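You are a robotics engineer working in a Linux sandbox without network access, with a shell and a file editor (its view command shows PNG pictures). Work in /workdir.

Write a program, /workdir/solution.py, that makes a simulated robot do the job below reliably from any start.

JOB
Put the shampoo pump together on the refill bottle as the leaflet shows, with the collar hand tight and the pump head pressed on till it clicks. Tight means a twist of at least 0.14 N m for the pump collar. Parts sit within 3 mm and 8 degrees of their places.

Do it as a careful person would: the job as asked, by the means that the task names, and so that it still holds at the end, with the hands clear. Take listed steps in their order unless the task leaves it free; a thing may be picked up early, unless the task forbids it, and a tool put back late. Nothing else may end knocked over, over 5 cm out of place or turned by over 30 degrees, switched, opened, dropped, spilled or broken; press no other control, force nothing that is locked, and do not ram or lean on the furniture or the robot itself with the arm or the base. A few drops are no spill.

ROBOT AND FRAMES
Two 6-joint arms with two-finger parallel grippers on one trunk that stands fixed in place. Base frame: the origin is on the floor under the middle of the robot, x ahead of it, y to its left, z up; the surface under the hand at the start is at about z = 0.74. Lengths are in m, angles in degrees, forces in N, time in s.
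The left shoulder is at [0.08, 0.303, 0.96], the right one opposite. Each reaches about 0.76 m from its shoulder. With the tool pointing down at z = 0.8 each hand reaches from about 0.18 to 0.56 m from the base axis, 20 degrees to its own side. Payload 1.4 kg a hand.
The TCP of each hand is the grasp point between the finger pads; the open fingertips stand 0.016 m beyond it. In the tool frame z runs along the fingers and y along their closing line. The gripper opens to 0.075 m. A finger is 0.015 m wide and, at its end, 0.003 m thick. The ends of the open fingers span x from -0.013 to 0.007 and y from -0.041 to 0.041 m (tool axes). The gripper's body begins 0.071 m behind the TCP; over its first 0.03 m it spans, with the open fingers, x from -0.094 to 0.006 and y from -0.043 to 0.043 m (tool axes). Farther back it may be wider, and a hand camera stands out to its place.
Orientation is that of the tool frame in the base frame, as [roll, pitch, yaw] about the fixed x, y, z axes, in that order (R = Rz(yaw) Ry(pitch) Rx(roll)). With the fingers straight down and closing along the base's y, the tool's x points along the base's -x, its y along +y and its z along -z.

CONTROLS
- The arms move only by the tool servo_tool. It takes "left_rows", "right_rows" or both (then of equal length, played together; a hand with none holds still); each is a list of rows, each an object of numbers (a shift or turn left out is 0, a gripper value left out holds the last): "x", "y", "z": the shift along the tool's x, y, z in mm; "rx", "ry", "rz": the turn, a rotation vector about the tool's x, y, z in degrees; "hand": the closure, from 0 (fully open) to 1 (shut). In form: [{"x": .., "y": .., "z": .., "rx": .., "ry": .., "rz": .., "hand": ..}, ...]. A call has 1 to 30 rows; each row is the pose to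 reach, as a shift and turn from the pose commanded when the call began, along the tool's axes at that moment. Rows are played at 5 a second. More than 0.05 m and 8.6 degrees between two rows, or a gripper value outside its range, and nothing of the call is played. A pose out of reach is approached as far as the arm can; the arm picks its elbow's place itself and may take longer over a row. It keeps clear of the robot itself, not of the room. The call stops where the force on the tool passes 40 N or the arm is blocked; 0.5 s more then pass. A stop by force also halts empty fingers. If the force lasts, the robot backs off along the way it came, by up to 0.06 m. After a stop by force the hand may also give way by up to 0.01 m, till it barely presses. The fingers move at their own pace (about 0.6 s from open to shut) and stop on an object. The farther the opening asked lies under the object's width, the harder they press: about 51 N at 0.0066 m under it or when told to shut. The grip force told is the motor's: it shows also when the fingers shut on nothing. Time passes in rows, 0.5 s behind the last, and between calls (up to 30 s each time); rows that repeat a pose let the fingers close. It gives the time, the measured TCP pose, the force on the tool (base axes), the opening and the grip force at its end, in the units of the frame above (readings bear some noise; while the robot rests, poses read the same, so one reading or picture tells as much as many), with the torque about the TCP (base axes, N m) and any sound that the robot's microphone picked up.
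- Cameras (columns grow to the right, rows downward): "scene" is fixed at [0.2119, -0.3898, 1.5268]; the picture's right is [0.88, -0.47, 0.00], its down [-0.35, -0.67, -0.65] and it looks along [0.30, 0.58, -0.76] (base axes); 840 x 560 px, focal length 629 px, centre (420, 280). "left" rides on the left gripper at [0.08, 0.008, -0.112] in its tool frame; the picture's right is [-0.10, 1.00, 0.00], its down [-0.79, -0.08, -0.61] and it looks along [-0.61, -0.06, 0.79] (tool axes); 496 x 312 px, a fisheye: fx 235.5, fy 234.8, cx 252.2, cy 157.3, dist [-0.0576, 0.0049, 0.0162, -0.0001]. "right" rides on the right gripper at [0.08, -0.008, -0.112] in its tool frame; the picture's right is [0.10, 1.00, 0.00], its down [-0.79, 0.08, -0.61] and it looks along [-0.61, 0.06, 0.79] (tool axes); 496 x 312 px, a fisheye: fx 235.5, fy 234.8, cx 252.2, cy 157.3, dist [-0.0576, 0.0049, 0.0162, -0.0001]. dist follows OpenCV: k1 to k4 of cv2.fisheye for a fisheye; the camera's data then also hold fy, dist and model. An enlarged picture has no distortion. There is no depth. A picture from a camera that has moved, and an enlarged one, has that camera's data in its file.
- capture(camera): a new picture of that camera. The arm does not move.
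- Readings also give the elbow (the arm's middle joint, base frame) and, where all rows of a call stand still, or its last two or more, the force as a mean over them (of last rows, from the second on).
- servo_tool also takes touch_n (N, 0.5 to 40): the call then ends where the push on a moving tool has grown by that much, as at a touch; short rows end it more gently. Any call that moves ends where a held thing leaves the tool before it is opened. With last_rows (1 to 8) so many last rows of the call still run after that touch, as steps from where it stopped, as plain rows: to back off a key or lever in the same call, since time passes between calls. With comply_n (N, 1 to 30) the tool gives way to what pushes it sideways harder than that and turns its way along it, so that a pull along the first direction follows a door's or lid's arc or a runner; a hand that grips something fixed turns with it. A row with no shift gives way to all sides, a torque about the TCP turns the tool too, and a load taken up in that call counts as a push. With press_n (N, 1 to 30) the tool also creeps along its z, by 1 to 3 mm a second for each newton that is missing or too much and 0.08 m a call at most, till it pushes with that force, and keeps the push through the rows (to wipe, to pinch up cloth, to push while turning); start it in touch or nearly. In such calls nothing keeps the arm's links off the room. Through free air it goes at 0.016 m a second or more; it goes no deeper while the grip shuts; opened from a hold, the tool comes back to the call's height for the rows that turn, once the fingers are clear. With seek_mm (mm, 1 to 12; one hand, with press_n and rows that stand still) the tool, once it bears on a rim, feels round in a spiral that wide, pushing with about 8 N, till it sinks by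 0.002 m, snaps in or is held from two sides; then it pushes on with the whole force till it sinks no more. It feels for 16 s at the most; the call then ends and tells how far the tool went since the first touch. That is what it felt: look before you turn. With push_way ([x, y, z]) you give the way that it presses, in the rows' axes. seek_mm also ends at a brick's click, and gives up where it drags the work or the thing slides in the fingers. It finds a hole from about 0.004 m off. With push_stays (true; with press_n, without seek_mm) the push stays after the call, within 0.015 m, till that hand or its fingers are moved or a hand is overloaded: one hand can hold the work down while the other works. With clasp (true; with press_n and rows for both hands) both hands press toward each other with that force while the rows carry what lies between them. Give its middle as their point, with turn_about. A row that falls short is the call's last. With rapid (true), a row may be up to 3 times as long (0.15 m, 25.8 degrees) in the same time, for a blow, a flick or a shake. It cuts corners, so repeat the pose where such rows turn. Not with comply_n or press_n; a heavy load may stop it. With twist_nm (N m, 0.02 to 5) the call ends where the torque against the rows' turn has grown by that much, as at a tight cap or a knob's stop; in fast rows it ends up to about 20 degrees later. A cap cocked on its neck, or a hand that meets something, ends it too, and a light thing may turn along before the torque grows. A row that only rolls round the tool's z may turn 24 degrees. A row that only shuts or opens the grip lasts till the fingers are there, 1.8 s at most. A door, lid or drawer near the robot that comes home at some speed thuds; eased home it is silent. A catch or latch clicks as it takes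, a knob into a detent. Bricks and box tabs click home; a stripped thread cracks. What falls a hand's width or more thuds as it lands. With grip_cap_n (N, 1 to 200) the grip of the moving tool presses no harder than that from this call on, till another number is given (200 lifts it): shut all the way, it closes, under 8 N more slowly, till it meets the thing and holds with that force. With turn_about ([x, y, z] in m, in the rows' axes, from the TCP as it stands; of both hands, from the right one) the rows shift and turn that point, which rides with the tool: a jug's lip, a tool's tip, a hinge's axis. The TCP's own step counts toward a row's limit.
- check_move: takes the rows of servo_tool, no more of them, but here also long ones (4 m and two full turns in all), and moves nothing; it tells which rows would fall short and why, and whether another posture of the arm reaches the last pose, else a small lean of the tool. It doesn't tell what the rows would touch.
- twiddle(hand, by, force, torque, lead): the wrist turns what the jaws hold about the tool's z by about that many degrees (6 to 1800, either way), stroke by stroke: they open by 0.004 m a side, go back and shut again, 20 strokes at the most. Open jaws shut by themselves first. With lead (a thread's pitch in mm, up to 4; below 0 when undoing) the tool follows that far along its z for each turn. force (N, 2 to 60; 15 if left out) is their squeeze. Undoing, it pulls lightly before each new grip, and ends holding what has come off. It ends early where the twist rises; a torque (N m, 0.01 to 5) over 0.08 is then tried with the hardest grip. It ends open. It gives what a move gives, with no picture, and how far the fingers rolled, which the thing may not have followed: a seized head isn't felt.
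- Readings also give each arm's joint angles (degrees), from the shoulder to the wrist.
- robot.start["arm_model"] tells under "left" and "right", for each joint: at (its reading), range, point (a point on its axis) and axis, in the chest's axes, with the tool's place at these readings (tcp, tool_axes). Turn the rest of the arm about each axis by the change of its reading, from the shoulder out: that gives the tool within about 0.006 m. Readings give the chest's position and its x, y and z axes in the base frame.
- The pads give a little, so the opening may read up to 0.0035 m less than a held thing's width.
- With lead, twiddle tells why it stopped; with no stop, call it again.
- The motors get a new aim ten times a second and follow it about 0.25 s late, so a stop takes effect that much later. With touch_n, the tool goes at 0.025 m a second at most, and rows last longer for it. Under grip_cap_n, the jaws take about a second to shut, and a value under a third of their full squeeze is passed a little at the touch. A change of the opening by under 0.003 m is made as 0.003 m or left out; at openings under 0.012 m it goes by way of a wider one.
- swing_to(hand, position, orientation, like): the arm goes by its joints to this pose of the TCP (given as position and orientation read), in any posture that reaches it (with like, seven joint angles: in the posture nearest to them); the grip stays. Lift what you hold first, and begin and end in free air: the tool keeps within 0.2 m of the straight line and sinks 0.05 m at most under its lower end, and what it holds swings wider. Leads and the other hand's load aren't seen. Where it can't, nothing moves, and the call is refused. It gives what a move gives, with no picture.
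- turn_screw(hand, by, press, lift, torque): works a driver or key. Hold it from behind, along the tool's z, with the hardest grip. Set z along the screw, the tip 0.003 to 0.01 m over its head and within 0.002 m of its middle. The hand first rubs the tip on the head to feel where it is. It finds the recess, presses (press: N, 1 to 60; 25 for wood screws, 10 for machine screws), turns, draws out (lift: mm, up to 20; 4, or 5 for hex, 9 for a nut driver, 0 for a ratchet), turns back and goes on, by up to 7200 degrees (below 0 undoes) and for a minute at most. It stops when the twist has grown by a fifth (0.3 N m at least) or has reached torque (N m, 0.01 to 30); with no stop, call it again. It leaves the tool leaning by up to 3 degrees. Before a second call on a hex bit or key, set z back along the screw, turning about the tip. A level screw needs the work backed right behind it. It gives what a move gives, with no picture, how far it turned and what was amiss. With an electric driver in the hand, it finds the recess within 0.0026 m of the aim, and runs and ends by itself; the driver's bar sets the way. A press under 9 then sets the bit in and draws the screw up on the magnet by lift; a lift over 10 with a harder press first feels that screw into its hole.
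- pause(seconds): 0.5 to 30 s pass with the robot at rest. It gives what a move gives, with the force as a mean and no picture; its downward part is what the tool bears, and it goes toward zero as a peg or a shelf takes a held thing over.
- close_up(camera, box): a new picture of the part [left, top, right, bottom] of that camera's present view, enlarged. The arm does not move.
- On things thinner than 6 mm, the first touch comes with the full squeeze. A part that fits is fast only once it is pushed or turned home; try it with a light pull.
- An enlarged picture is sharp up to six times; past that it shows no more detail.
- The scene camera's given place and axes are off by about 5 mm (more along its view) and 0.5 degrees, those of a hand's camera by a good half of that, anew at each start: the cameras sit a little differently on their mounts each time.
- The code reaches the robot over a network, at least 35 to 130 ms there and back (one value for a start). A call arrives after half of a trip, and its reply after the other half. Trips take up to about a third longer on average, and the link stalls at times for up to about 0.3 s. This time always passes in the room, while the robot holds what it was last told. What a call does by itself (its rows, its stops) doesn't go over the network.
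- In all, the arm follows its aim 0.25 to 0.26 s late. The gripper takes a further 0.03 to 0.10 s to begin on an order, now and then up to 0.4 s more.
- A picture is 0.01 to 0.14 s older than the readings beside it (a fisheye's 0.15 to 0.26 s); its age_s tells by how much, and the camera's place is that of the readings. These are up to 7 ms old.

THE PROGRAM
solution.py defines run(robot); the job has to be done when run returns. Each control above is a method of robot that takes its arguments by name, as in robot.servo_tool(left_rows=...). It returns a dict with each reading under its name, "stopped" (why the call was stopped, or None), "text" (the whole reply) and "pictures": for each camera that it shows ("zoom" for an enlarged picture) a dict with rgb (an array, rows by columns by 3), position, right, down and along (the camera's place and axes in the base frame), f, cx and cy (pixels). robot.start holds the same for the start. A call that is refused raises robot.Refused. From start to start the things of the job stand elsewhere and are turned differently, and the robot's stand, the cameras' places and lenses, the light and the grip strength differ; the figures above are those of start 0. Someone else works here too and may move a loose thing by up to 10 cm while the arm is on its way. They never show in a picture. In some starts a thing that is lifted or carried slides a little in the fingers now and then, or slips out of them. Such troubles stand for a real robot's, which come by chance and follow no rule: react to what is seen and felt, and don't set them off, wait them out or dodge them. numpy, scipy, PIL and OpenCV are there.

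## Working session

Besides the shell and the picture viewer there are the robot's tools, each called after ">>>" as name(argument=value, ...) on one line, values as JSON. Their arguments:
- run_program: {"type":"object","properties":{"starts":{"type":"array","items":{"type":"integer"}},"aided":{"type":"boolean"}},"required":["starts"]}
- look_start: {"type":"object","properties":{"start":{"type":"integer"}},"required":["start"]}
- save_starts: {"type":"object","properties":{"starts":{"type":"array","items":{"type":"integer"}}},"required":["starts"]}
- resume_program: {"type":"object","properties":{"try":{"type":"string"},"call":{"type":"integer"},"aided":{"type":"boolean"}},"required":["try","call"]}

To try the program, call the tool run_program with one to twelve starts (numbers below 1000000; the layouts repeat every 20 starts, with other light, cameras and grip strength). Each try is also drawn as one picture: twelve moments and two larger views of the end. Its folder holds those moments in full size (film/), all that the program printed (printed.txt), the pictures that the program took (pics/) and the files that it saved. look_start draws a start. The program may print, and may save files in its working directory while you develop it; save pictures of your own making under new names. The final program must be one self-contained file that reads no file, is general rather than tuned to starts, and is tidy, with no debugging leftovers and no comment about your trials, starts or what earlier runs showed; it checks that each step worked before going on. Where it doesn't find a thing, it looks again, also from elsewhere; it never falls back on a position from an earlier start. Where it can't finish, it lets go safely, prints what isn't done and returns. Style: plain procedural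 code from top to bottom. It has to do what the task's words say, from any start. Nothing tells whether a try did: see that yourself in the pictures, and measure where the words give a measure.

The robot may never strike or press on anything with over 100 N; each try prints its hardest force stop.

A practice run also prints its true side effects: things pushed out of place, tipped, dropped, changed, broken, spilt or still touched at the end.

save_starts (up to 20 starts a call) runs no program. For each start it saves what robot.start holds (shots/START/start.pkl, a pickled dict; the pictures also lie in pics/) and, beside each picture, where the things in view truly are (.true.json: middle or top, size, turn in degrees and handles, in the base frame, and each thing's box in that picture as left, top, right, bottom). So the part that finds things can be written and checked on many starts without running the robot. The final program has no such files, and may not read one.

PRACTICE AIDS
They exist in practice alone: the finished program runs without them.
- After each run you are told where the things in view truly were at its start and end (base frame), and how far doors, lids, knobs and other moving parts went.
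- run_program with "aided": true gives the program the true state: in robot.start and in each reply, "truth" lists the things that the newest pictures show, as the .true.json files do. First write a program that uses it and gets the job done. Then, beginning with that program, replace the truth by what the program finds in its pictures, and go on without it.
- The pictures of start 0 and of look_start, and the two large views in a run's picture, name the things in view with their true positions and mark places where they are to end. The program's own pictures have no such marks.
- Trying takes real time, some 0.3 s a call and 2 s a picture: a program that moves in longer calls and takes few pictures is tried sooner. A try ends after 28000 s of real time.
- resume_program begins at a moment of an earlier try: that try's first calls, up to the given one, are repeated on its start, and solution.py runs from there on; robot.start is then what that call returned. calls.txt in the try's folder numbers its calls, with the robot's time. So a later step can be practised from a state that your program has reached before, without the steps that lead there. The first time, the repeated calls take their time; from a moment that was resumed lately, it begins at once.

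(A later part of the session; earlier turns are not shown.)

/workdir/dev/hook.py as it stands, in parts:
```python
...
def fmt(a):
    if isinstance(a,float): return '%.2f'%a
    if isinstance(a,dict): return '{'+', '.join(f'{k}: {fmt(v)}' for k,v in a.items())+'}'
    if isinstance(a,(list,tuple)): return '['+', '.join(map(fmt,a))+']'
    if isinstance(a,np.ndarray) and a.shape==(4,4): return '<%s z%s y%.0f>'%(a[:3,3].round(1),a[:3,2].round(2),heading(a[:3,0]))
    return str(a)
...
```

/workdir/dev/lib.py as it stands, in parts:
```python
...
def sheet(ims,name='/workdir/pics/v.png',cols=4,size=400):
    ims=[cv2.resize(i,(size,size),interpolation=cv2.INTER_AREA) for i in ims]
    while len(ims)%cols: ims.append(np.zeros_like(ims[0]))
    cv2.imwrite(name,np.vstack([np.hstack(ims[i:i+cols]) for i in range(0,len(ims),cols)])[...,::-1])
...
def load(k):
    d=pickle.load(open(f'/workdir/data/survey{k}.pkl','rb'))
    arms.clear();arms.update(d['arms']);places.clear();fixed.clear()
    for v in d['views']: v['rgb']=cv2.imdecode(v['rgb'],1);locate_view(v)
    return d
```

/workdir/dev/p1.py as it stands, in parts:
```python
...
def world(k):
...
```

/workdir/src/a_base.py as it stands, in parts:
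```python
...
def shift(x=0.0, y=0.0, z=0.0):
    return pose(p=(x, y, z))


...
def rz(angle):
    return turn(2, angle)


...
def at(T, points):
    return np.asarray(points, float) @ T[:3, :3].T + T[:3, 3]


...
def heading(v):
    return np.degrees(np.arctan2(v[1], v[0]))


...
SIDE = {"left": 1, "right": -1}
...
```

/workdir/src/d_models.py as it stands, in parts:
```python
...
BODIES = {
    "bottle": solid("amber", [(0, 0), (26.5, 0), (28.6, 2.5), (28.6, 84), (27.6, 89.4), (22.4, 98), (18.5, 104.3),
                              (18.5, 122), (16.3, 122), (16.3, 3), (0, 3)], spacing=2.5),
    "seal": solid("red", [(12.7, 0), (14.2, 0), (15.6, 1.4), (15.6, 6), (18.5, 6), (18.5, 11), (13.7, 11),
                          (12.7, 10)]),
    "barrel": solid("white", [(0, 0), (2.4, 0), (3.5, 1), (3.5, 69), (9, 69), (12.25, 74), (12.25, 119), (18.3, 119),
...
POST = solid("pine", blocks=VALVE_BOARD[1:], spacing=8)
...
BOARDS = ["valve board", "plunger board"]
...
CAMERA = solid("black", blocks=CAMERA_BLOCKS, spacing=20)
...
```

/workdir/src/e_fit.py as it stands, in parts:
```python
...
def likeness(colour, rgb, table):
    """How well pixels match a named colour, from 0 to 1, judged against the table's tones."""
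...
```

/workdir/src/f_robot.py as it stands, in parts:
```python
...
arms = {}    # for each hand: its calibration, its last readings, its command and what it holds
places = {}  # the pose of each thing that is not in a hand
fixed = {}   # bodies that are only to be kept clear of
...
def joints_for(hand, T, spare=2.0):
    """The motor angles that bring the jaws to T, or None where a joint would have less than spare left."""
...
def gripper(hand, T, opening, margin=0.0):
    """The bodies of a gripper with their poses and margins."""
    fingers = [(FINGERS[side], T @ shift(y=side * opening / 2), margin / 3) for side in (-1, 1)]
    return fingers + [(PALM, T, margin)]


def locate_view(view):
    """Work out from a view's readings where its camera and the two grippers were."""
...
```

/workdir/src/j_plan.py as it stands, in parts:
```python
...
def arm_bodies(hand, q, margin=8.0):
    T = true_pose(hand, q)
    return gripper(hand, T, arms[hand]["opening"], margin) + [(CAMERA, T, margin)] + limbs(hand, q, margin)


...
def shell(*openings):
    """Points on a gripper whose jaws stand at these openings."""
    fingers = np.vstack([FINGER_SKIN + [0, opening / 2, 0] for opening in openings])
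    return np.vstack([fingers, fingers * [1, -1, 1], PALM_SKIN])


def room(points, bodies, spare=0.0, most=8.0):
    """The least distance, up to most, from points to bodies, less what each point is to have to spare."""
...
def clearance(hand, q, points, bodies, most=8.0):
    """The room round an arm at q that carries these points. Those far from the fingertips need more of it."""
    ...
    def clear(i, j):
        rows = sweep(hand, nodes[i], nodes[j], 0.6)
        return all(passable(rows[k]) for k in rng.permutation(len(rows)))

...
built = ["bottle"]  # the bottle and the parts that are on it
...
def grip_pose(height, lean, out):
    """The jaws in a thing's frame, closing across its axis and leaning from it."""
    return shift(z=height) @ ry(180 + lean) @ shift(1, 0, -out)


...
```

View /workdir/runs/012_start9/ov/0050_fit_collar_bottle.jpg

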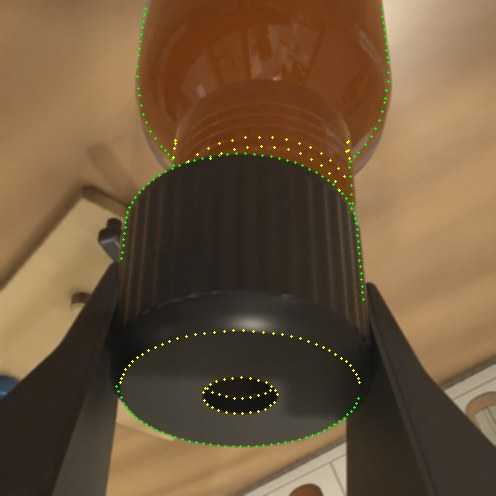

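View /workdir/runs/012_start16/ov/0041_find_collar.jpg

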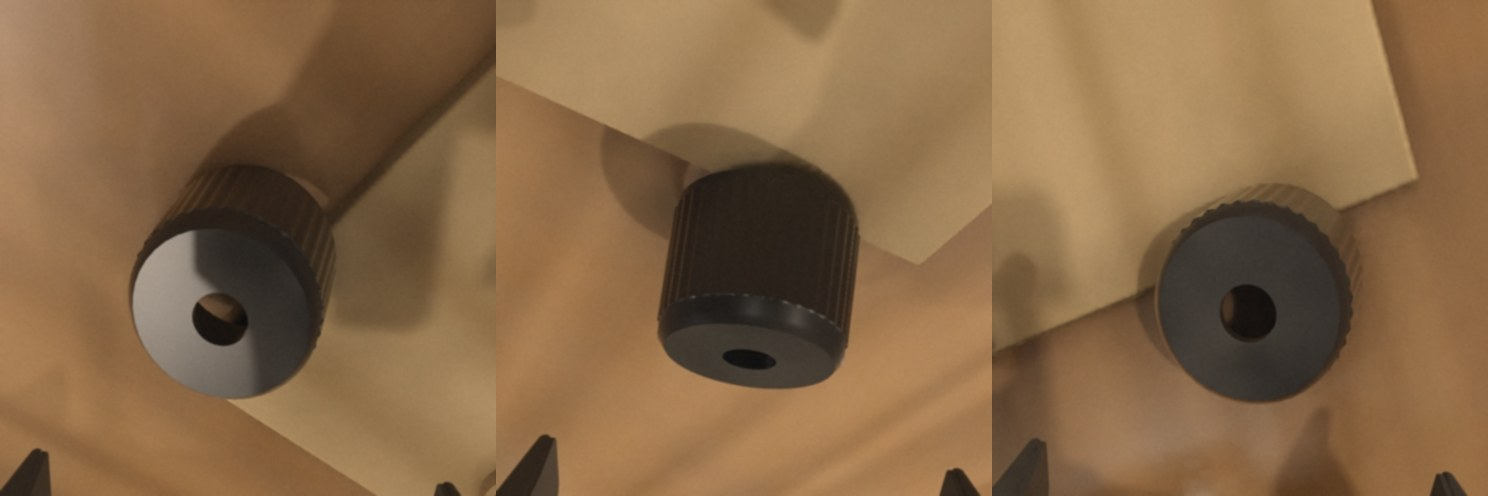

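View /workdir/runs/012_start0/ov/0009_find_bottle.jpg

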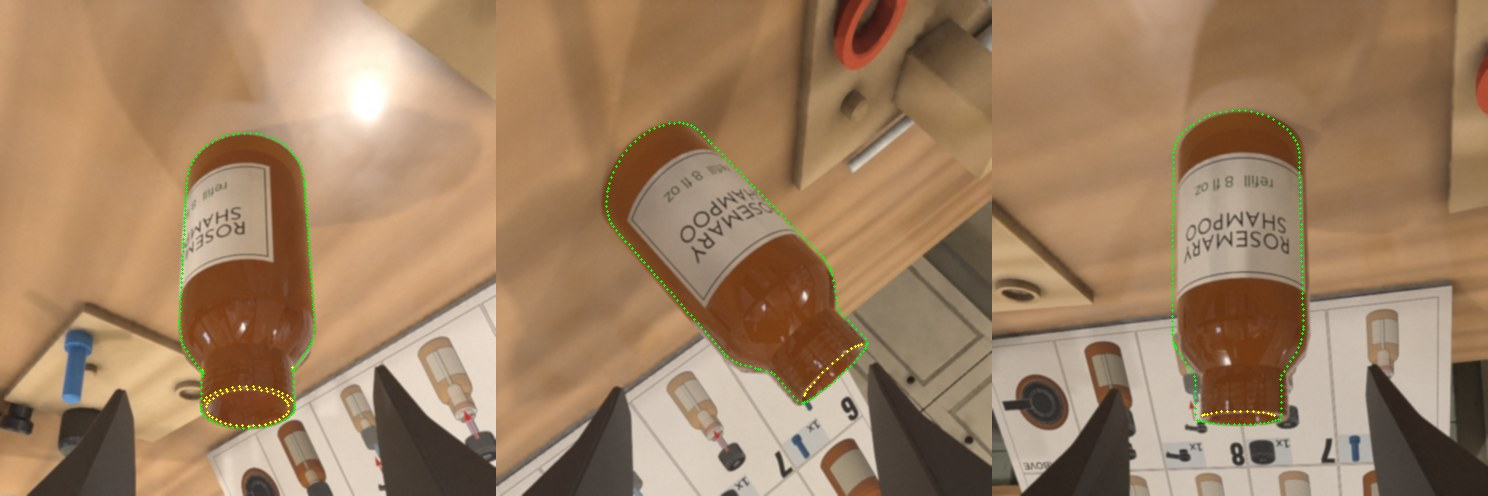

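View /workdir/runs/012_start0/ov/0012_fit_bottle.jpg

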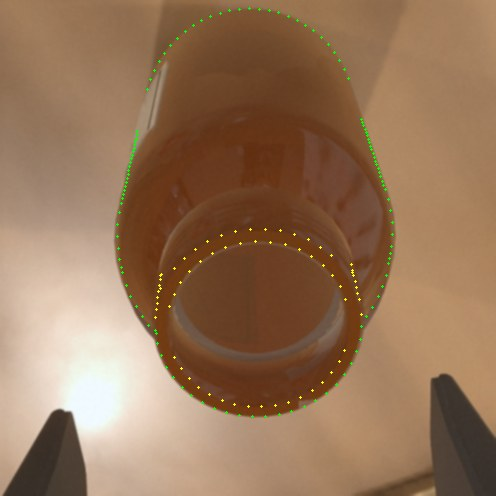

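```bash
cd /workdir && cat dev/p1.py dev/p2.py dev/p3.py dev/p4.py; grep -E "turned|gripped|opened|placed|stroke" runs/012_start10/log.txt | cut -c1-330 | head -42
```

```text
from lib import *
def world(k):
    d=pickle.load(open(f'/workdir/data/survey{k}.pkl','rb'))
    P,A,Gg,L=pickle.load(open(f'/workdir/data/found{k}.pkl','rb'))
    arms.clear();arms.update(A);places.clear();places.update(P);fixed.clear();fixed['leaflet']=(solid('white',blocks=L[0]['pieces'],spacing=50),*L[1:])
    for a in arms.values(): a.update(holds={},q=REST,command=REST,opening=75)
    for n in ('seal','collar'):
        if places[n][2,2]<0: places[n]=places[n]@shift(z=2*BODIES[n]['middle'][2])@rx(180)
    places['ball']=Gg@shift(*np.array(d['truth']['valve ball']['centre'])*1e3-[0,0,6.5])
    places['bottle']=pose(rz(d['truth']['refill bottle']['yaw']),places['bottle'][:3,3])
    built[:]=['bottle']
    return d
if __name__=='__main__':
  for k in [int(a) for a in sys.argv[1:] if a!='-v']:
    world(k);print('==',k);home=places['bottle'];spot=pose(home,(370,0,740))
    t=time.time();r=choose_grasp('bottle',spot,False)
    if r is None: print('NONE bottle')
    places['bottle']=spot
    for n in PARTS:
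        seat=spot@shift(z=SEATS[n][1]);r=choose_grasp(n,seat,n=='head')
        if r is None: print('NONE',n,fmt(places[n]))
        places[n]=seat;built.append(n)
    if choose_grasp('bottle',home,True) is None: print('NONE back')
    print('t %.1f'%(time.time()-t),flush=True)
from lib import *
st=pickle.load(open('../shots/0/start.pkl','rb'))
for h in SIDE: arms[h]=dict(base=np.eye(4),offset=np.zeros(6),mount=inv(read_pose(st,h)@JAWS)@camera_pose(st['pictures'][h]))
rng=np.random.default_rng(0)
gx,gy=np.meshgrid(np.arange(380,641,20.),np.arange(-60,500,20.));G=np.c_[gx.ravel(),gy.ravel(),np.full(gx.size,755)]
def vis(T):
    C=T@arms['left']['mount'];p=at(inv(C),G);a=np.degrees(np.arccos(unit(p)[:,2]));u=unit(p[:,:2])*a[:,None]
    ok=(abs(u[:,0])<52)&(abs(u[:,1])<36)
    for b,P,m in gripper('left',T,75,1.5): ok&=~hidden(G,C[:3,3],b,P,m)
    return ok,norm(p),C
cands=[]
while len(cands)<600:
    q=np.array([rng.uniform(-35,35),rng.uniform(-40,45),rng.uniform(50,150),rng.uniform(-10,85),rng.uniform(55,125),rng.uniform(-90,90)]).round()
    T,pts,ax=chain('left',q)
    P=np.vstack([at(T,PALM_SKIN[::8]),at(T,[[0,40,15],[0,-40,15]])])
    if P[:,2].min()<915 or P[:,1].min()<75 or P[:,0].max()>560 or P[:,0].min()<130 or T[2,3]>1060 or T[2,2]>-.3: continue
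    ok,d,C=vis(T)
    if ok.mean()<.3: continue
    cands.append((q,T,ok,d,C))
pickle.dump(cands,open('p2.pkl','wb'))
cands.sort(key=lambda c:-(c[2]/c[3]**2).sum())
for q,T,ok,d,C in cands[:40]: print(q,T[:3,3].round(),C[:3,3].round(),round(ok.mean(),2),np.median(d[ok]).round())
from lib import *
st=pickle.load(open('../shots/0/start.pkl','rb'))
M=inv(read_pose(st,'left')@JAWS)@camera_pose(st['pictures']['left'])
cands=pickle.load(open('p2.pkl','rb'))
def cam(q,x,tip=False):
    B=moved(np.eye(4),shift(60,300,960),x[12:18]);T=moved(np.eye(4),shift(400,200,800),x[18:24])@B@forward('left',q+x[:6])@JAWS
    if not tip: T=T@moved(M,TIPS,x[6:12])
    T[:3,3]+=(T[:3,3]-[400,200,800])*x[24]
    return T
def jac(q,tip=False):
    T=cam(q,np.zeros(25),tip);return np.array([gap(T,cam(q,d/1000,tip))*1000 for d in np.eye(25)]).T
def info(q):
    J=jac(q);C=J[:,:6]@J[:,:6].T*.01+np.diag([.5,.5,.5,.05,.05,.05])**2
    return J.T@np.linalg.solve(C,J)
I=[info(c[0]) for c in cands]
q0=np.array([-7,9,105,80,92,-1.])
P=np.diag(np.r_[[2]*6,[.5]*3,[.25]*3,8,3,2,.3,.3,.001,[1e3]*6,1]**-2.)+info(q0)
rng=np.random.default_rng(0);W=[]
while len(W)<60:
    q=np.array([rng.uniform(-35,50),rng.uniform(0,70),rng.uniform(50,150),rng.uniform(-40,80),rng.uniform(55,125),rng.uniform(-110,110)]);T=forward('left',q)
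    if 750<T[2,3]<900 and 350<T[0,3]<600 and 0<T[1,3]<450 and T[2,2]<-.3: W.append(jac(q,True)[:3])
W=np.vstack(W);Q=W.T@W/60
def cost(S):
    v=np.array([cands[i][2]*(400/cands[i][3])**2 for i in S]).sum(0)
    return np.sqrt(np.trace(Q@np.linalg.inv(P+sum(I[i] for i in S))))+.3*np.mean(np.maximum(5-v,0))
for n in (7,8):
    S=list(range(n))
    for it in range(3):
        for k in range(n): S[k]=min(range(len(cands)),key=lambda i:cost(S[:k]+[i]+S[k+1:]))
    print(n,cost(S),np.sqrt(np.trace(Q@np.linalg.inv(P+sum(I[i] for i in S)))))
    for i in S: q,T,ok,d,C=cands[i];print(q,T[:3,3].round(),C[:3,3].round(),round(ok.mean(),2),np.median(d[ok]).round())
from lib import *
for h,L in (('left',SURVEY),('right',np.roll(SURVEY,-4,0))):
    L=[REST,*L,REST]
    for a,b in zip(L,L[1:]):
        rows=sweep(h,a,b);P=np.vstack([at(forward(h,q),np.vstack([PALM_SKIN,[[0,40,15],[0,-40,15]]])) for q in rows])
        st=np.array([gap(forward(h,x),forward(h,y)) for x,y in zip([a]+rows,rows)])
        print(h,len(rows),P.min(0).round(),P.max(0).round(),norm(st[:,:3]).max().round(),norm(st[:,3:]).max().round(1))
16 28s gripped 37.50 30.30
48 94s gripped 44.30 19.30
61 114s placed F [1.60, 0.60, 5.10] M [0.09, 0.14, 0.02] lag [-0.11  0.59  1.44 -1.53  0.19 -0.24] tcp <[365.7   9.3 890.3] z[-0.   -0.05 -1.  ] y-99> w 44.00 collar [0.37, 0.01] -172.00 1 117.00 bottle [0.37, 0.01] -58.00 1
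64 124s stroke right 24 520
69 133s gripped F [1.00, 0.70, 3.00] M [0.00, 0.09, 0.01] lag [-0.03  0.76  0.39 -0.41  0.21  0.12] tcp <[366.6   7.6 885. ] z[ 0.  0. -1.] y-20> w 45.10 collar [0.38, 0.02] -172.00 1 117.00 bottle [0.38, 0.01] -58.00 1
71 136s turned 0 F [-3.80, -2.90, 18.60] M [-0.24, 0.64, 0.08] lag [-0.73  1.94 -3.93  4.74 -1.69  0.34] tcp <[367.5  11.2 878.7] z[ 0.04  0.02 -1.  ] y-80> w 45.90 collar [0.38, 0.02] 129.00 0 117.00 bottle [0.38, 0.02] -70.00 0
74 140s turned 60 F [2.20, 0.50, 20.80] M [-0.15, 0.28, 0.09] lag [-0.2   2.28 -4.5   5.65 -0.86  0.93] tcp <[369.5  11.  877.5] z[ 0.05  0.04 -1.  ] y-140> w 45.10 collar [0.38, 0.01] 67.00 0 116.00 bottle [0.38, 0.01] -77.00 0
77 144s turned 120 F [-1.30, -2.90, 18.00] M [-0.68, 0.29, 0.10] lag [-0.05  0.42 -3.58  5.08  0.33  0.69] tcp <[367.2  12.9 871.5] z[ 0.03  0.04 -1.  ] y160> w 45.10 collar [0.37, 0.02] 2.00 0 116.00 bottle [0.37, 0.02] -89.00 0
80 146s opened F [0.60, -0.40, 1.00] M [-0.06, 0.05, 0.02] lag [ 0.16  0.35  0.24 -0.6   0.24  0.13] tcp <[367.   12.  875.3] z[ 0.03  0.04 -1.  ] y160> w 57.80 collar [0.37, 0.02] 1.00 0 116.00 bottle [0.37, 0.02] -89.00 0
83 154s gripped F [-0.20, 0.10, 0.30] M [-0.01, -0.04, -0.03] lag [-0.13 -0.79  0.2  -0.23  0.14 -0.2 ] tcp <[366.2   7.8 881.5] z[ 0. -0. -1.] y-20> w 44.60 collar [0.37, 0.02] 1.00 0 116.00 bottle [0.37, 0.02] -89.00 0
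85 157s turned 0 F [-4.60, -3.40, 18.30] M [-0.20, 0.69, 0.06] lag [-0.6   1.86 -4.5   5.11 -1.72  0.28] tcp <[367.3   9.5 874.7] z[ 0.04  0.01 -1.  ] y-80> w 44.60 collar [0.38, 0.02] -61.00 1 116.00 bottle [0.38, 0.02] -98.00 0
88 160s turned 60 F [-0.20, 0.10, 20.80] M [-0.25, 0.13, 0.13] lag [-0.42  1.62 -3.47  4.6  -1.    0.7 ] tcp <[367.8  11.3 873.2] z[ 0.04  0.02 -1.  ] y-140> w 44.00 collar [0.38, 0.02] -122.00 0 115.00 bottle [0.38, 0.02] -105.00 0
91 164s turned 120 F [0.00, -0.10, 20.50] M [-1.01, 0.15, 0.04] lag [-0.25  0.31 -2.4   4.45 -0.08  0.96] tcp <[369.1  14.8 871.6] z[ 0.04  0.04 -1.  ] y161> w 44.60 collar [0.38, 0.02] 177.00 0 115.00 bottle [0.38, 0.02] -114.00 0
94 166s opened F [0.10, -0.70, 0.60] M [-0.05, 0.04, 0.02] lag [-0.05  0.5   0.11 -0.25 -0.03  0.07] tcp <[369.   15.2 875.7] z[ 0.04  0.04 -1.  ] y161> w 58.60 collar [0.38, 0.02] 177.00 0 115.00 bottle [0.38, 0.02] -114.00 0
97 174s gripped F [1.70, 2.70, 0.10] M [-0.06, 0.01, -0.08] lag [-0.17 -0.76  0.28  0.    0.05 -0.03] tcp <[367.2   9.  881.2] z[ 0.01  0.   -1.  ] y-20> w 44.00 collar [0.38, 0.02] 177.00 1 115.00 bottle [0.38, 0.02] -114.00 1
99 177s turned 0 F [-3.20, -1.40, 19.20] M [-0.24, 0.64, 0.10] lag [-0.71  1.79 -4.18  5.09 -2.05  0.38] tcp <[368.4  10.5 874.7] z[ 0.05  0.01 -1.  ] y-80> w 44.00 collar [0.38, 0.02] 117.00 2 114.00 bottle [0.38, 0.02] -129.00 2
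102 181s turned 60 F [1.90, 0.60, 20.90] M [-0.24, 0.09, 0.09] lag [-0.11  1.68 -3.34  5.3  -1.1   0.82] tcp <[372.3  12.  873.6] z[ 0.05  0.03 -1.  ] y-140> w 44.00 collar [0.38, 0.01] 56.00 0 114.00 bottle [0.38, 0.01] -136.00 0
105 185s turned 120 F [1.00, -0.80, 22.50] M [-1.04, 0.11, 0.06] lag [-0.18  0.21 -2.08  4.46 -0.71  1.21] tcp <[371.7  13.9 871.7] z[ 0.05  0.03 -1.  ] y161> w 44.30 collar [0.38, 0.02] -3.00 0 113.00 bottle [0.38, 0.02] -146.00 0
108 187s opened F [1.00, 0.30, 0.30] M [0.00, 0.02, -0.02] lag [ 0.02  0.55  0.06 -0.3  -0.17  0.05] tcp <[372.   13.3 876. ] z[ 0.05  0.03 -1.  ] y161> w 58.30 collar [0.38, 0.02] -3.00 0 114.00 bottle [0.38, 0.02] -146.00 0
111 195s gripped F [0.60, 2.60, 0.50] M [0.01, -0.01, -0.05] lag [-0.18 -0.83  0.31 -0.13 -0.08 -0.19] tcp <[365.5   9.6 879.5] z[-0.    0.01 -1.  ] y-20> w 43.70 collar [0.38, 0.02] -3.00 1 114.00 bottle [0.38, 0.02] -146.00 1
113 197s turned 0 F [-4.80, -3.50, 18.60] M [-0.34, 0.68, 0.02] lag [-0.75  1.45 -3.67  4.66 -1.63  0.68] tcp <[369.4  10.1 873.7] z[ 0.05  0.   -1.  ] y-79> w 44.00 collar [0.38, 0.01] -62.00 2 113.00 bottle [0.38, 0.01] -163.00 2
116 201s turned 60 F [2.50, 1.00, 19.30] M [-0.14, 0.39, 0.07] lag [ 0.05  1.86 -3.57  6.3  -1.57  1.1 ] tcp <[376.7  12.3 872.5] z[ 0.07  0.04 -1.  ] y-140> w 44.00 collar [0.38, 0.01] -124.00 0 113.00 bottle [0.38, 0.01] -169.00 0
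    r=follow(robot,{hand:path},**mode[1]);tell(robot,hand,'turned',a)
```

```bash
cd /workdir/dev && cat > p5.py <<'E'
from p1 import *
world(0)
for n in list(places):
    if n!='bottle': del places[n]
res=[]
for spot in [(300,0),(340,0),(380,0),(340,80),(380,80),(340,-80),(380,-80),(300,80),(300,-80)]:
  places['bottle']=B=shift(*spot,740)
  holder,turner='left','right'
  best=[]
  for h,lean,az in itertools.product((50,62,72,80),[*range(-100,-39,5),*range(40,101,5)],range(0,360,10)):
    T=B@rz(az)@grip_pose(h,lean,9)
    q=joints_for(holder,T,4)
    if q is None: continue
    pts=at(T,shell(57,70))
    if pts[:,2].min()<746: continue
    arms[holder]['q']=q;arms[holder]['opening']=57
    if clearance(holder,q,shell(57,70),[])<3: continue
    bodies=arm_bodies(holder,q,0)
    fr=[]
    for a in range(0,360,10):
        qq=joints_for(turner,B@shift(z=108)@rz(a)@grip_pose(24,0,6),3)
        fr.append(-99 if qq is None else clearance(turner,qq,shell(56),bodies,30))
    fr=np.array(fr*2)
    w=[max(fr[i:i+n].min() for i in range(36)) for n in (1,7,13)]
    best.append((w[1],w,h,lean,az,q.round(),(pts[:,2].min()-740).round()))
  best.sort(key=lambda b:-b[0]);print(spot,len(best))
  for b in best[:4]: print('  ',fmt(b[1:]))
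E
time python3 p5.py
```

```text
(300, 0) 413
   [[20.12 4.03 -21.12] 80 75 70 [ 25.  49. 124.  -8.  14. 104.] 6.00]
   [[11.35 -0.63 -21.71] 80 70 70 [ 25.  46. 124.  -2.  19. 101.] 14.00]
   [[8.94 -3.30 -12.03] 72 -70 320 [ 61.  29. 160. -80. 107.   7.] 13.00]
   [[17.34 -3.69 -21.12] 80 75 60 [ 25.  58. 102.  41.  15.  68.] 6.00]
(340, 0) 673
   [[20.05 15.75 15.75] 80 75 200 [ 75.  58. 100.  34. 163. -76.] 6.00]
   [[20.04 15.75 15.75] 80 75 210 [ 74.  70.  76.  72. 159. -48.] 6.00]
   [[20.12 10.91 -21.13] 80 75 70 [ 23.  53. 110.  10.  14.  95.] 6.00]
   [[11.27 4.40 3.07] 80 70 200 [ 75.  54. 102.  31. 159. -79.] 14.00]
(380, 0) 658
   [[20.05 15.77 15.76] 80 75 200 [ 69.  56. 104.  11. 164. -97.] 6.00]
   [[20.05 15.76 15.76] 80 75 210 [ 69.  68.  77.  60. 162. -62.] 6.00]
   [[20.11 10.91 -21.14] 80 75 70 [20. 59. 96. 27. 14. 87.] 6.00]
   [[11.28 4.41 3.09] 80 70 200 [ 69.  53. 104.  15. 159. -96.] 14.00]
(340, 80) 723
   [[20.06 15.48 -99.00] 80 75 200 [ 71.  48. 128.   1. 164. -92.] 6.00]
   [[20.05 15.47 -99.00] 80 75 210 [ 70.  56. 107.  45. 161. -58.] 6.00]
   [[20.05 10.93 -99.00] 80 75 220 [ 69.  65.  90.  72. 156. -39.] 6.00]
   [[20.11 10.92 -99.00] 80 75 80 [  9.  50. 121.  16.  14.  82.] 6.00]
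(380, 80) 690
   [[-10.17 -99.00 -99.00] 50 -60 0 [ 51.  26. 145. -41. 130.  31.] 15.00]
   [[-12.21 -99.00 -99.00] 50 -60 10 [ 54.  27. 138. -26. 139.  44.] 15.00]
   [[-13.00 -99.00 -99.00] 50 -60 20 [ 55.  30. 129.  -6. 145.  60.] 15.00]
   [[-12.99 -99.00 -99.00] 50 -60 30 [ 56.  35. 117.  17. 148.  80.] 15.00]
(340, -80) 623
   [[20.04 15.76 15.76] 80 75 200 [ 78.  73.  64.  63. 163. -66.] 6.00]
   [[20.12 10.91 -21.14] 80 75 60 [33. 62. 89. 22. 14. 96.] 6.00]
   [[11.26 4.40 3.08] 80 70 200 [ 78.  69.  69.  57. 158. -72.] 14.00]
   [[7.44 4.11 -10.29] 62 60 210 [ 76.  78.  48.  77. 146. -61.] 12.00]
(380, -80) 594
   [[20.04 15.77 15.77] 80 75 200 [ 73.  70.  70.  44. 164. -83.] 6.00]
   [[20.11 10.90 -21.14] 80 75 60 [30. 70. 70. 42. 14. 86.] 6.00]
   [[11.27 4.41 3.09] 80 70 190 [  73.   57.   96.    2.  157. -114.] 14.00]
   [[11.26 4.41 3.09] 80 70 200 [ 73.  68.  72.  43. 159. -85.] 14.00]
(300, 80) 482
   [[20.12 10.91 -21.12] 80 75 80 [ 10.  46. 133.   4.  14.  86.] 6.00]
   [[20.12 4.01 -21.12] 80 75 70 [ 11.  54. 114.  44.  17.  55.] 6.00]
   [[11.34 3.12 -21.73] 80 70 80 [ 11.  42. 134.   4.  19.  88.] 14.00]
   [[8.71 2.00 1.59] 80 70 230 [ 73.  67.  84.  83. 142. -29.] 14.00]
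(300, -80) 385
   [[20.12 4.03 -21.13] 80 75 60 [ 36.  56. 105.   1.  14. 107.] 6.00]
   [[11.34 -0.63 -21.71] 80 70 60 [ 36.  54. 104.   8.  19. 104.] 14.00]
   [[9.48 -2.36 -9.59] 80 -75 320 [ 69.  35. 145. -76. 116.   8.] 10.00]
   [[9.49 -2.90 -10.08] 80 -75 310 [ 64.  35. 148. -79. 101.   4.] 10.00]
real	7m12.164s
user	4m51.865s
sys	0m0.526s
```

```bash
cd /workdir/dev && cat > p6.py <<'E'
from p1 import *
world(0)
pts=shell(56)
for h,lean in [(80,76),(80,72),(80,68),(66,62),(76,-72),(80,-75),(60,-62)]:
    T=grip_pose(h,lean,9);bodies=gripper('left',T,57)+[(CAMERA,T,0)]
    print('holder',h,lean,'table',at(T,shell(57))[:,2].min().round())
    for l2 in (-20,-10,0,10,20):
        print('   ',l2,' '.join('%3d'%room(at(shift(z=108)@rz(a)@grip_pose(24,l2,6),pts),bodies,0,50) for a in range(0,360,15)))
for spot in [(370,0),(330,0)]:
  B=shift(*spot,740)
  for hand in SIDE:
    print(spot,hand)
    for l2 in (-20,-10,0,10,20):
        print('  turn',l2,[a for a in range(0,360,15) if joints_for(hand,B@shift(z=108)@rz(a)@grip_pose(24,l2,6),4) is not None])
    for h,lean in [(80,72),(76,-72)]:
        print('  hold',lean,[a for a in range(0,360,10) if joints_for(hand,B@rz(a)@grip_pose(h,lean,9),4) is not None])
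for k in range(20):
    world(k);print(k,[(n[:3],places[n][:2,3].round(),round(heading(places[n][:3,0]))) for n in BOARDS+['bottle']],min(at(places[n],BODIES[n]['skin'])[:,0].min() for n in places).round())
E
time python3 p6.py
```

```text
holder 80 76 table 5.0
    -20  17   8   7   6   7  12  19  16  12  13   1  -3  -6  -8   1  13  12  16  19  12   7   6   7   8
    -10   3   0  -5  -5   3  10  20  17  16  17   7   2   3   2   7  17  16  17  20  10   3  -5  -5   0
    0  -4 -16 -14  -6   0  11  22  19  21  25  24  23  23  23  24  25  21  19  22  11   0  -6 -14 -16
    10 -14 -13 -16  -8   2  13  21  22  25  26  28  30  33  30  28  26  25  22  21  13   2  -8 -15 -13
    20 -15 -14 -15  -6   4  14  21  23  25  26  29  31  33  31  29  26  25  23  21  14   4  -6 -10 -13
holder 80 72 table 11.0
    -20   9   6   0   0   0   7  11  10   6   7   1  -9 -11  -9   1   7   6  10  11   7   0   0   0   6
    -10   3  -7 -11 -11  -2   5  12  11   9  12   3  -1  -2  -1   3  12   9  11  12   5  -2 -11 -11  -7
    0 -10 -13 -14 -10  -1   7  14  12  14  19  14  13  14  13  14  19  14  12  14   7  -1 -10 -14 -13
    10  -7  -6 -14 -12   0   8  14  15  19  23  25  28  32  28  25  23  19  15  14   8   0 -12 -17  -8
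    20 -15 -16 -13  -5   0   8  14  18  22  24  26  29  32  29  26  24  22  18  14   8   0  -6 -10 -16
holder 80 68 table 17.0
    -20   3   0  -8  -8  -7   0   3   4   0   1   1  -4  -6  -4   1   1   0   4   3   0  -7  -8  -8   0
    -10  -3 -16 -13 -14  -9  -1   6   4   3   6  -1  -3  -4  -3  -1   6   3   4   6  -1  -9 -14 -13 -16
    0 -15 -14 -14 -16  -7   0   8   6   7  12   7   5   7   5   7  12   7   6   8   0  -7 -16 -14 -13
    10 -12 -12  -9  -8  -5   2   7   8  12  20  22  24  25  24  22  20  12   8   7   2  -5  -9 -14 -12
    20 -16 -17 -15  -9  -2   4   7  11  18  20  23  26  30  26  23  20  18  11   7   4  -2  -9 -15 -14
holder 66 62 table 13.0
    -20   3  -2  -8 -10  -9  -7  -6  -9 -13 -12  -4   2   6   2  -4 -12 -13  -9  -6  -7  -9 -10  -8  -2
    -10  -3 -15 -17 -16 -14  -8  -7 -10 -11  -5   1   0   2   0   1  -5 -11 -10  -7  -8 -14 -16 -17 -15
    0 -11 -13 -16 -16 -15  -9  -6  -7  -7   2   8   8   9   8   8   2  -7  -7  -6  -9 -15 -16 -16 -13
    10  -8 -11 -13 -17 -15 -10  -6  -4   0   9  17  21  23  21  17   9   0  -4  -6 -10 -15 -13 -12 -12
    20 -12  -8 -13 -16 -13  -9  -5  -2   6  17  25  33  38  33  25  17   6  -2  -5  -9 -13 -15 -14 -12
holder 76 -72 table 12.0
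    -20  -1  -3 -10 -12 -11 -12  -9  -5  -5  -5  -4  -2   0  -2  -4  -5  -5  -5  -9 -12 -11 -12 -10  -3
    -10   4  -2  -4  -7  -8  -8  -6  -8 -11 -12 -12  -9  -6  -9 -12 -12 -11  -8  -6  -8  -8  -7  -4  -2
    0   9   2   0  -2  -3  -6  -5  -7 -12 -12 -12 -12  -7 -12 -12 -12 -12  -7  -5  -6  -3  -2   0   2
    10   8   2   2   1  -1  -4  -8 -10 -12 -12 -14 -12 -11 -12 -14 -12 -12 -10  -8  -4  -1   1   2   2
    20   8   1   2   1  -1  -4  -9 -11 -12 -12 -26 -27 -15 -27 -26 -12 -12 -11  -9  -4  -1   1   2   1
holder 80 -75 table 10.0
    -20   0  -6  -9 -10 -11 -10  -8  -5  -4  -5  -4  -2   1  -2  -4  -5  -4  -5  -8 -10 -11 -10  -9  -6
    -10   8   0  -2  -5  -7  -7  -6  -4  -9 -11  -9  -6  -6  -6  -9 -11  -9  -4  -6  -7  -7  -5  -2   0
    0   9   3   0   0  -3  -4  -7  -6 -10 -11 -11 -11 -12 -11 -11 -11 -10  -6  -7  -4  -3   0   0   3
    10   9   2   3   0  -1  -5  -6 -12 -11 -12 -12 -12 -10 -12 -12 -12 -11 -12  -6  -5  -1   0   3   2
    20   9   2   3   2   0  -6  -7 -11 -12 -12 -25 -28 -12 -28 -25 -12 -12 -11  -7  -6   0   2   3   2
holder 60 -62 table 20.0
    -20  -7 -11 -12 -12 -12 -12 -12 -12 -12 -12 -12 -11  -6 -11 -12 -12 -12 -12 -12 -12 -12 -12 -12 -11
    -10  -5  -6 -10 -11 -12 -12 -12 -12 -12 -12 -11 -11 -12 -11 -11 -12 -12 -12 -12 -12 -12 -11 -10  -6
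    0   0  -5  -7 -12 -12 -12 -12 -12 -12 -12 -12 -12 -12 -12 -12 -12 -12 -12 -12 -12 -12 -12  -7  -5
    10   4  -1  -4  -9 -11 -12 -12 -12 -12 -12 -23 -21 -10 -21 -23 -12 -12 -12 -12 -12 -11  -9  -4  -1
    20   3   0  -4  -5 -10 -11 -12 -12 -12 -13 -27 -26 -23 -26 -27 -13 -12 -12 -12 -11 -10  -5  -4   0
(370, 0) left
  turn -20 [0, 15, 30, 45, 60, 210, 225, 240, 255, 270, 285, 300, 315, 330, 345]
  turn -10 [0, 15, 30, 45, 60, 210, 225, 240, 255, 270, 285, 300, 315, 330, 345]
  turn 0 [0, 15, 30, 45, 60, 210, 225, 240, 255, 270, 285, 300, 315, 330, 345]
  turn 10 [0, 15, 30, 45, 60, 75, 195, 210, 225, 240, 255, 270]
  turn 20 [30, 45, 60, 75, 195, 210, 225, 240]
  hold 72 [60, 70, 200, 210]
  hold -72 [0, 10, 20, 30, 240, 250, 260, 270, 280, 290, 300, 310, 320, 330, 340, 350]
(370, 0) right
  turn -20 [0, 15, 30, 45, 60, 75, 90, 105, 120, 135, 150, 300, 315, 330, 345]
  turn -10 [0, 15, 30, 45, 60, 75, 90, 105, 120, 135, 150, 300, 315, 330, 345]
  turn 0 [0, 15, 30, 45, 60, 75, 90, 105, 120, 135, 150, 300, 315, 330, 345]
  turn 10 [105, 120, 135, 150, 165, 285, 300, 315, 330, 345]
  turn 20 [120, 135, 150, 165, 285, 300, 315, 330]
  hold 72 [150, 160, 290, 300]
  hold -72 [0, 10, 20, 30, 40, 50, 60, 70, 80, 90, 100, 110, 120, 330, 340, 350]
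(330, 0) left
  turn -20 [0, 15, 30, 45, 60, 210, 225, 240, 255, 270, 285, 300, 315, 330, 345]
  turn -10 [0, 15, 30, 45, 60, 210, 225, 240, 255, 270, 285, 300, 315, 330, 345]
  turn 0 [0, 15, 30, 45, 60, 195, 210, 225, 240, 255, 270, 285, 300, 315, 330, 345]
  turn 10 [0, 15, 30, 45, 60, 195, 210, 225, 240, 255, 270, 285, 300, 315, 330, 345]
  turn 20 [15, 30, 45, 60, 75, 195, 210, 225, 240, 255]
  hold 72 [50, 60, 70, 190, 200, 210]
  hold -72 [0, 10, 20, 240, 250, 260, 270, 280, 290, 300, 310, 320, 330, 340, 350]
(330, 0) right
  turn -20 [0, 15, 30, 45, 60, 75, 90, 105, 120, 135, 150, 300, 315, 330, 345]
  turn -10 [0, 15, 30, 45, 60, 75, 90, 105, 120, 135, 150, 300, 315, 330, 345]
  turn 0 [0, 15, 30, 45, 60, 75, 90, 105, 120, 135, 150, 165, 300, 315, 330, 345]
  turn 10 [0, 90, 105, 120, 135, 150, 165, 300, 315, 330, 345]
  turn 20 [120, 135, 150, 165, 285, 300, 315, 330]
  hold 72 [150, 160, 170, 290, 300]
  hold -72 [0, 10, 20, 30, 40, 50, 60, 70, 80, 90, 100, 110, 120, 340, 350]
0 [('val', array([513., 336.]), -88), ('plu', array([529., -58.]), -101), ('bot', array([516., 162.]), -103)] 435.0
1 [('val', array([519., 150.]), -85), ('plu', array([ 526., -209.]), -95), ('bot', array([530., -17.]), -68)] 415.0
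2 [('val', array([527., 312.]), -91), ('plu', array([511., -77.]), -90), ('bot', array([514., 126.]), -100)] 423.0
3 [('val', array([530., 365.]), -91), ('plu', array([524., -10.]), -91), ('bot', array([518., 164.]), -77)] 437.0
4 [('val', array([512., 272.]), -90), ('plu', array([516., -98.]), -90), ('bot', array([520.,  62.]), -95)] 415.0
5 [('val', array([517., 288.]), -90), ('plu', array([ 509., -114.]), -99), ('bot', array([537., 103.]), -77)] 420.0
6 [('val', array([553., 226.]), -84), ('plu', array([ 507., -159.]), -91), ('bot', array([494.,  36.]), -106)] 393.0
7 [('val', array([515., 317.]), -87), ('plu', array([526., -41.]), -94), ('bot', array([502., 168.]), -109)] 361.0
8 [('val', array([529., 264.]), -94), ('plu', array([ 502., -106.]), -86), ('bot', array([509., 119.]), -96)] 412.0
9 [('val', array([527., 177.]), -85), ('plu', array([ 487., -201.]), -83), ('bot', array([513., -46.]), -100)] 392.0
10 [('val', array([516., 257.]), -91), ('plu', array([ 501., -109.]), -98), ('bot', array([499.,  39.]), -58)] 362.0
11 [('val', array([513., 174.]), -89), ('plu', array([ 512., -155.]), -95), ('bot', array([515.,  -7.]), -87)] 419.0
12 [('val', array([539., 204.]), -94), ('plu', array([ 505., -160.]), -89), ('bot', array([527.,  44.]), -60)] 410.0
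13 [('val', array([506., 151.]), -96), ('plu', array([ 493., -238.]), -96), ('bot', array([504.,   8.]), -75)] 410.0
14 [('val', array([512., 159.]), -91), ('plu', array([ 513., -214.]), -82), ('bot', array([513., -71.]), -84)] 428.0
15 [('val', array([503., 218.]), -90), ('plu', array([ 504., -155.]), -90), ('bot', array([508.,  42.]), -50)] 393.0
16 [('val', array([516., 205.]), -86), ('plu', array([ 499., -155.]), -91), ('bot', array([517.,  31.]), -83)] 392.0
17 [('val', array([514., 227.]), -85), ('plu', array([ 509., -148.]), -90), ('bot', array([530.,  64.]), -108)] 372.0
18 [('val', array([513., 171.]), -90), ('plu', array([ 512., -208.]), -77), ('bot', array([525.,  13.]), -90)] 405.0
19 [('val', array([519., 272.]), -92), ('plu', array([ 510., -107.]), -92), ('bot', array([506.,  91.]), -54)] 426.0
real	0m4.402s
user	0m1.993s
sys	0m0.413s
```

```bash
cd /workdir && grep -E "candidate|TRUTH|SAID" runs/012_start16/log.txt | cut -c1-200 | head -24; cat > dev/q1.py <<'E'
from lib import *
def loadov(f):
    d=pickle.load(open(f,'rb'));arms.clear();arms.update(d['arms']);places.clear();places.update(d['places']);built[:]=d['built'];fixed.clear()
    for v in d['views']: v['rgb']=cv2.imdecode(v['rgb'],1);locate_view(v)
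    d['others']=[((POST if n=='post' else BODIES[n]),T,m) for n,T,m in d['others'] if n]
    return d
if __name__=='__main__':
    ims=[]
    for f in sys.argv[2:]:
        d=loadov(f)
        for v in d['views']:
            print(v['table'])
            ims+=[v['rgb'],np.repeat((likeness(sys.argv[1],v['rgb'],v['table'])*255).astype(np.uint8)[...,None],3,2)]
    sheet(ims,cols=6,size=260)
E
cd dev && python3 q1.py black ../runs/012_start16/ov/0041_find_collar.pkl ../runs/012_start9/ov/0040_find_collar.pkl ../runs/012_start10/ov/0028_find_collar.pkl
```

```text
9 15s   candidate bottle <[515.1  32.1 737. ] z[0. 0. 1.] y95> 0.14 <[516.1  29.1 740.6] z[-0.  0.  1.] y95> 0.32
9 15s   candidate bottle <[542.4 -34.3 737. ] z[0. 0. 1.] y161> 0.13 <[540.6 -33.8 735.5] z[-0. -0.  1.] y161> 0.01
16 30s   candidate bottle <[519.2  28.9 737. ] z[0. 0. 1.] y145> 0.15 <[518.2  28.8 740.4] z[0. 0. 1.] y145> 0.44
22 41s   candidate bottle <[521.9  27.7 737. ] z[0. 0. 1.] y158> 0.16 <[519.2  30.3 740.6] z[-0. -0.  1.] y158> 0.39
22 41s    TRUTH bottle [532.  34. 801.] tilt 0 yaw -83.00 z [  0. 122.] age 0 err [ 3.22 -1.49  0.63] tilt 0.09 
41 82s   candidate collar <[ 524.4 -255.7  741.3] z[ 0.19 -0.01  0.98] y-115> 0.30 <[ 531.2 -248.   745.4] z[-0.   -0.25  0.97] y-117> 0.29
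41 82s   candidate collar <[ 549.1 -253.7  759.7] z[-1.   -0.08  0.04] y-84> 0.33 <[ 547.3 -248.4  760.2] z[-0.98 -0.2   0.09] y-75> 0.20
41 82s   candidate collar <[ 539.8 -267.7  759.7] z[-0.47  0.88  0.05] y24> 0.31 <[ 542.  -265.8  760. ] z[-0.53  0.85 -0.07] y38> 0.11
41 82s   candidate collar <[ 530.6 -256.1  772.9] z[-0. -0. -1.] y-59> 0.30 <[ 531.  -255.7  775.7] z[ 0.03  0.16 -0.99] y-58> 0.22
47 96s   candidate collar <[ 532.7 -248.4  737.1] z[0. 0. 1.] y96> 0.35 <[ 531.8 -245.7  746.3] z[-0.   -0.25  0.97] y96> 0.57
47 96s   candidate collar <[ 545.9 -239.5  759.6] z[-0.77 -0.64  0.  ] y-50> 0.35 <[ 544.4 -237.2  762. ] z[-0.75 -0.66 -0.09] y-79> 0.33
47 96s   candidate collar <[ 517.9 -262.3  761.9] z[ 0.76  0.65 -0.07] y-50> 0.35 <[ 518.  -260.4  760.6] z[0.77 0.63 0.1 ] y-51> 0.31
47 96s   candidate collar <[ 534.4 -249.2  773.2] z[-0.03  0.01 -1.  ] y65> 0.36 <[ 532.1 -253.8  778.6] z[-0.02  0.24 -0.97] y64> 0.53
53 108s   candidate collar <[ 529.5 -242.6  746.4] z[ 0.   -0.41  0.91] y-50> 0.31 <[ 529.  -246.1  745.5] z[ 0.   -0.25  0.97] y-51> 0.34
53 108s   candidate collar <[ 545.5 -241.9  759.2] z[-0.91 -0.38  0.17] y128> 0.35 <[ 545.5 -241.7  762.5] z[-0.93 -0.38 -0.  ] y112> 0.16
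53 108s   candidate collar <[ 527.  -232.   759.7] z[ 0.08 -1.    0.01] y-174> 0.34 <[ 527.2 -234.7  760.2] z[ 0.08 -1.   -0.01] y-176> 0.17
53 108s   candidate collar <[ 527.7 -255.3  777.8] z[ 0.06  0.39 -0.92] y93> 0.32 <[ 529.1 -254.7  777.4] z[ 0.02  0.25 -0.97] y93> 0.29
59 120s   candidate collar <[ 524.9 -258.5  740.2] z[0.1  0.1  0.99] y-29> 0.30 <[ 528.4 -247.2  745.4] z[ 0.02 -0.23  0.97] y-30> 0.46
59 120s   candidate collar <[ 536.3 -235.6  759.8] z[-0.51 -0.86  0.06] y153> 0.34 <[ 540.6 -236.9  762.6] z[-0.64 -0.76 -0.08] y135> 0.32
59 120s   candidate collar <[ 523.2 -273.8  759.8] z[0.21 0.98 0.02] y-10> 0.33 <[ 519.8 -271.4  756.2] z[0.33 0.94 0.08] y-13> 0.16
59 120s   candidate collar <[ 530.9 -247.6  772.5] z[ 0. -0. -1.] y72> 0.31 <[ 529.  -254.5  778.8] z[-0.02  0.24 -0.97] y71> 0.49
65 132s   candidate collar <[ 531.4 -239.3  746.1] z[-0.08 -0.4   0.91] y67> 0.32 <[ 529.  -244.8  745.5] z[ 0.   -0.25  0.97] y68> 0.32
65 132s   candidate collar <[ 523.3 -258.8  746.2] z[0.22 0.35 0.91] y-160> 0.30 <[ 524.  -258.1  748.3] z[0.21 0.36 0.91] y-160> 0.19
65 132s   candidate collar <[ 543.1 -237.1  761.1] z[-0.72 -0.7  -0.04] y-48> 0.35 <[ 542.4 -237.7  760.7] z[-0.67 -0.74 -0.06] y-45> 0.21
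[ 0.28 -0.38  4.73]
[ 0.28 -0.38  4.84]
[ 0.28 -0.38  4.79]
[ 0.24 -0.37  4.87]
[ 0.24 -0.37  4.94]
[ 0.24 -0.37  4.92]
[ 0.28 -0.34  4.61]
[ 0.28 -0.34  4.68]
[ 0.28 -0.34  4.62]
```

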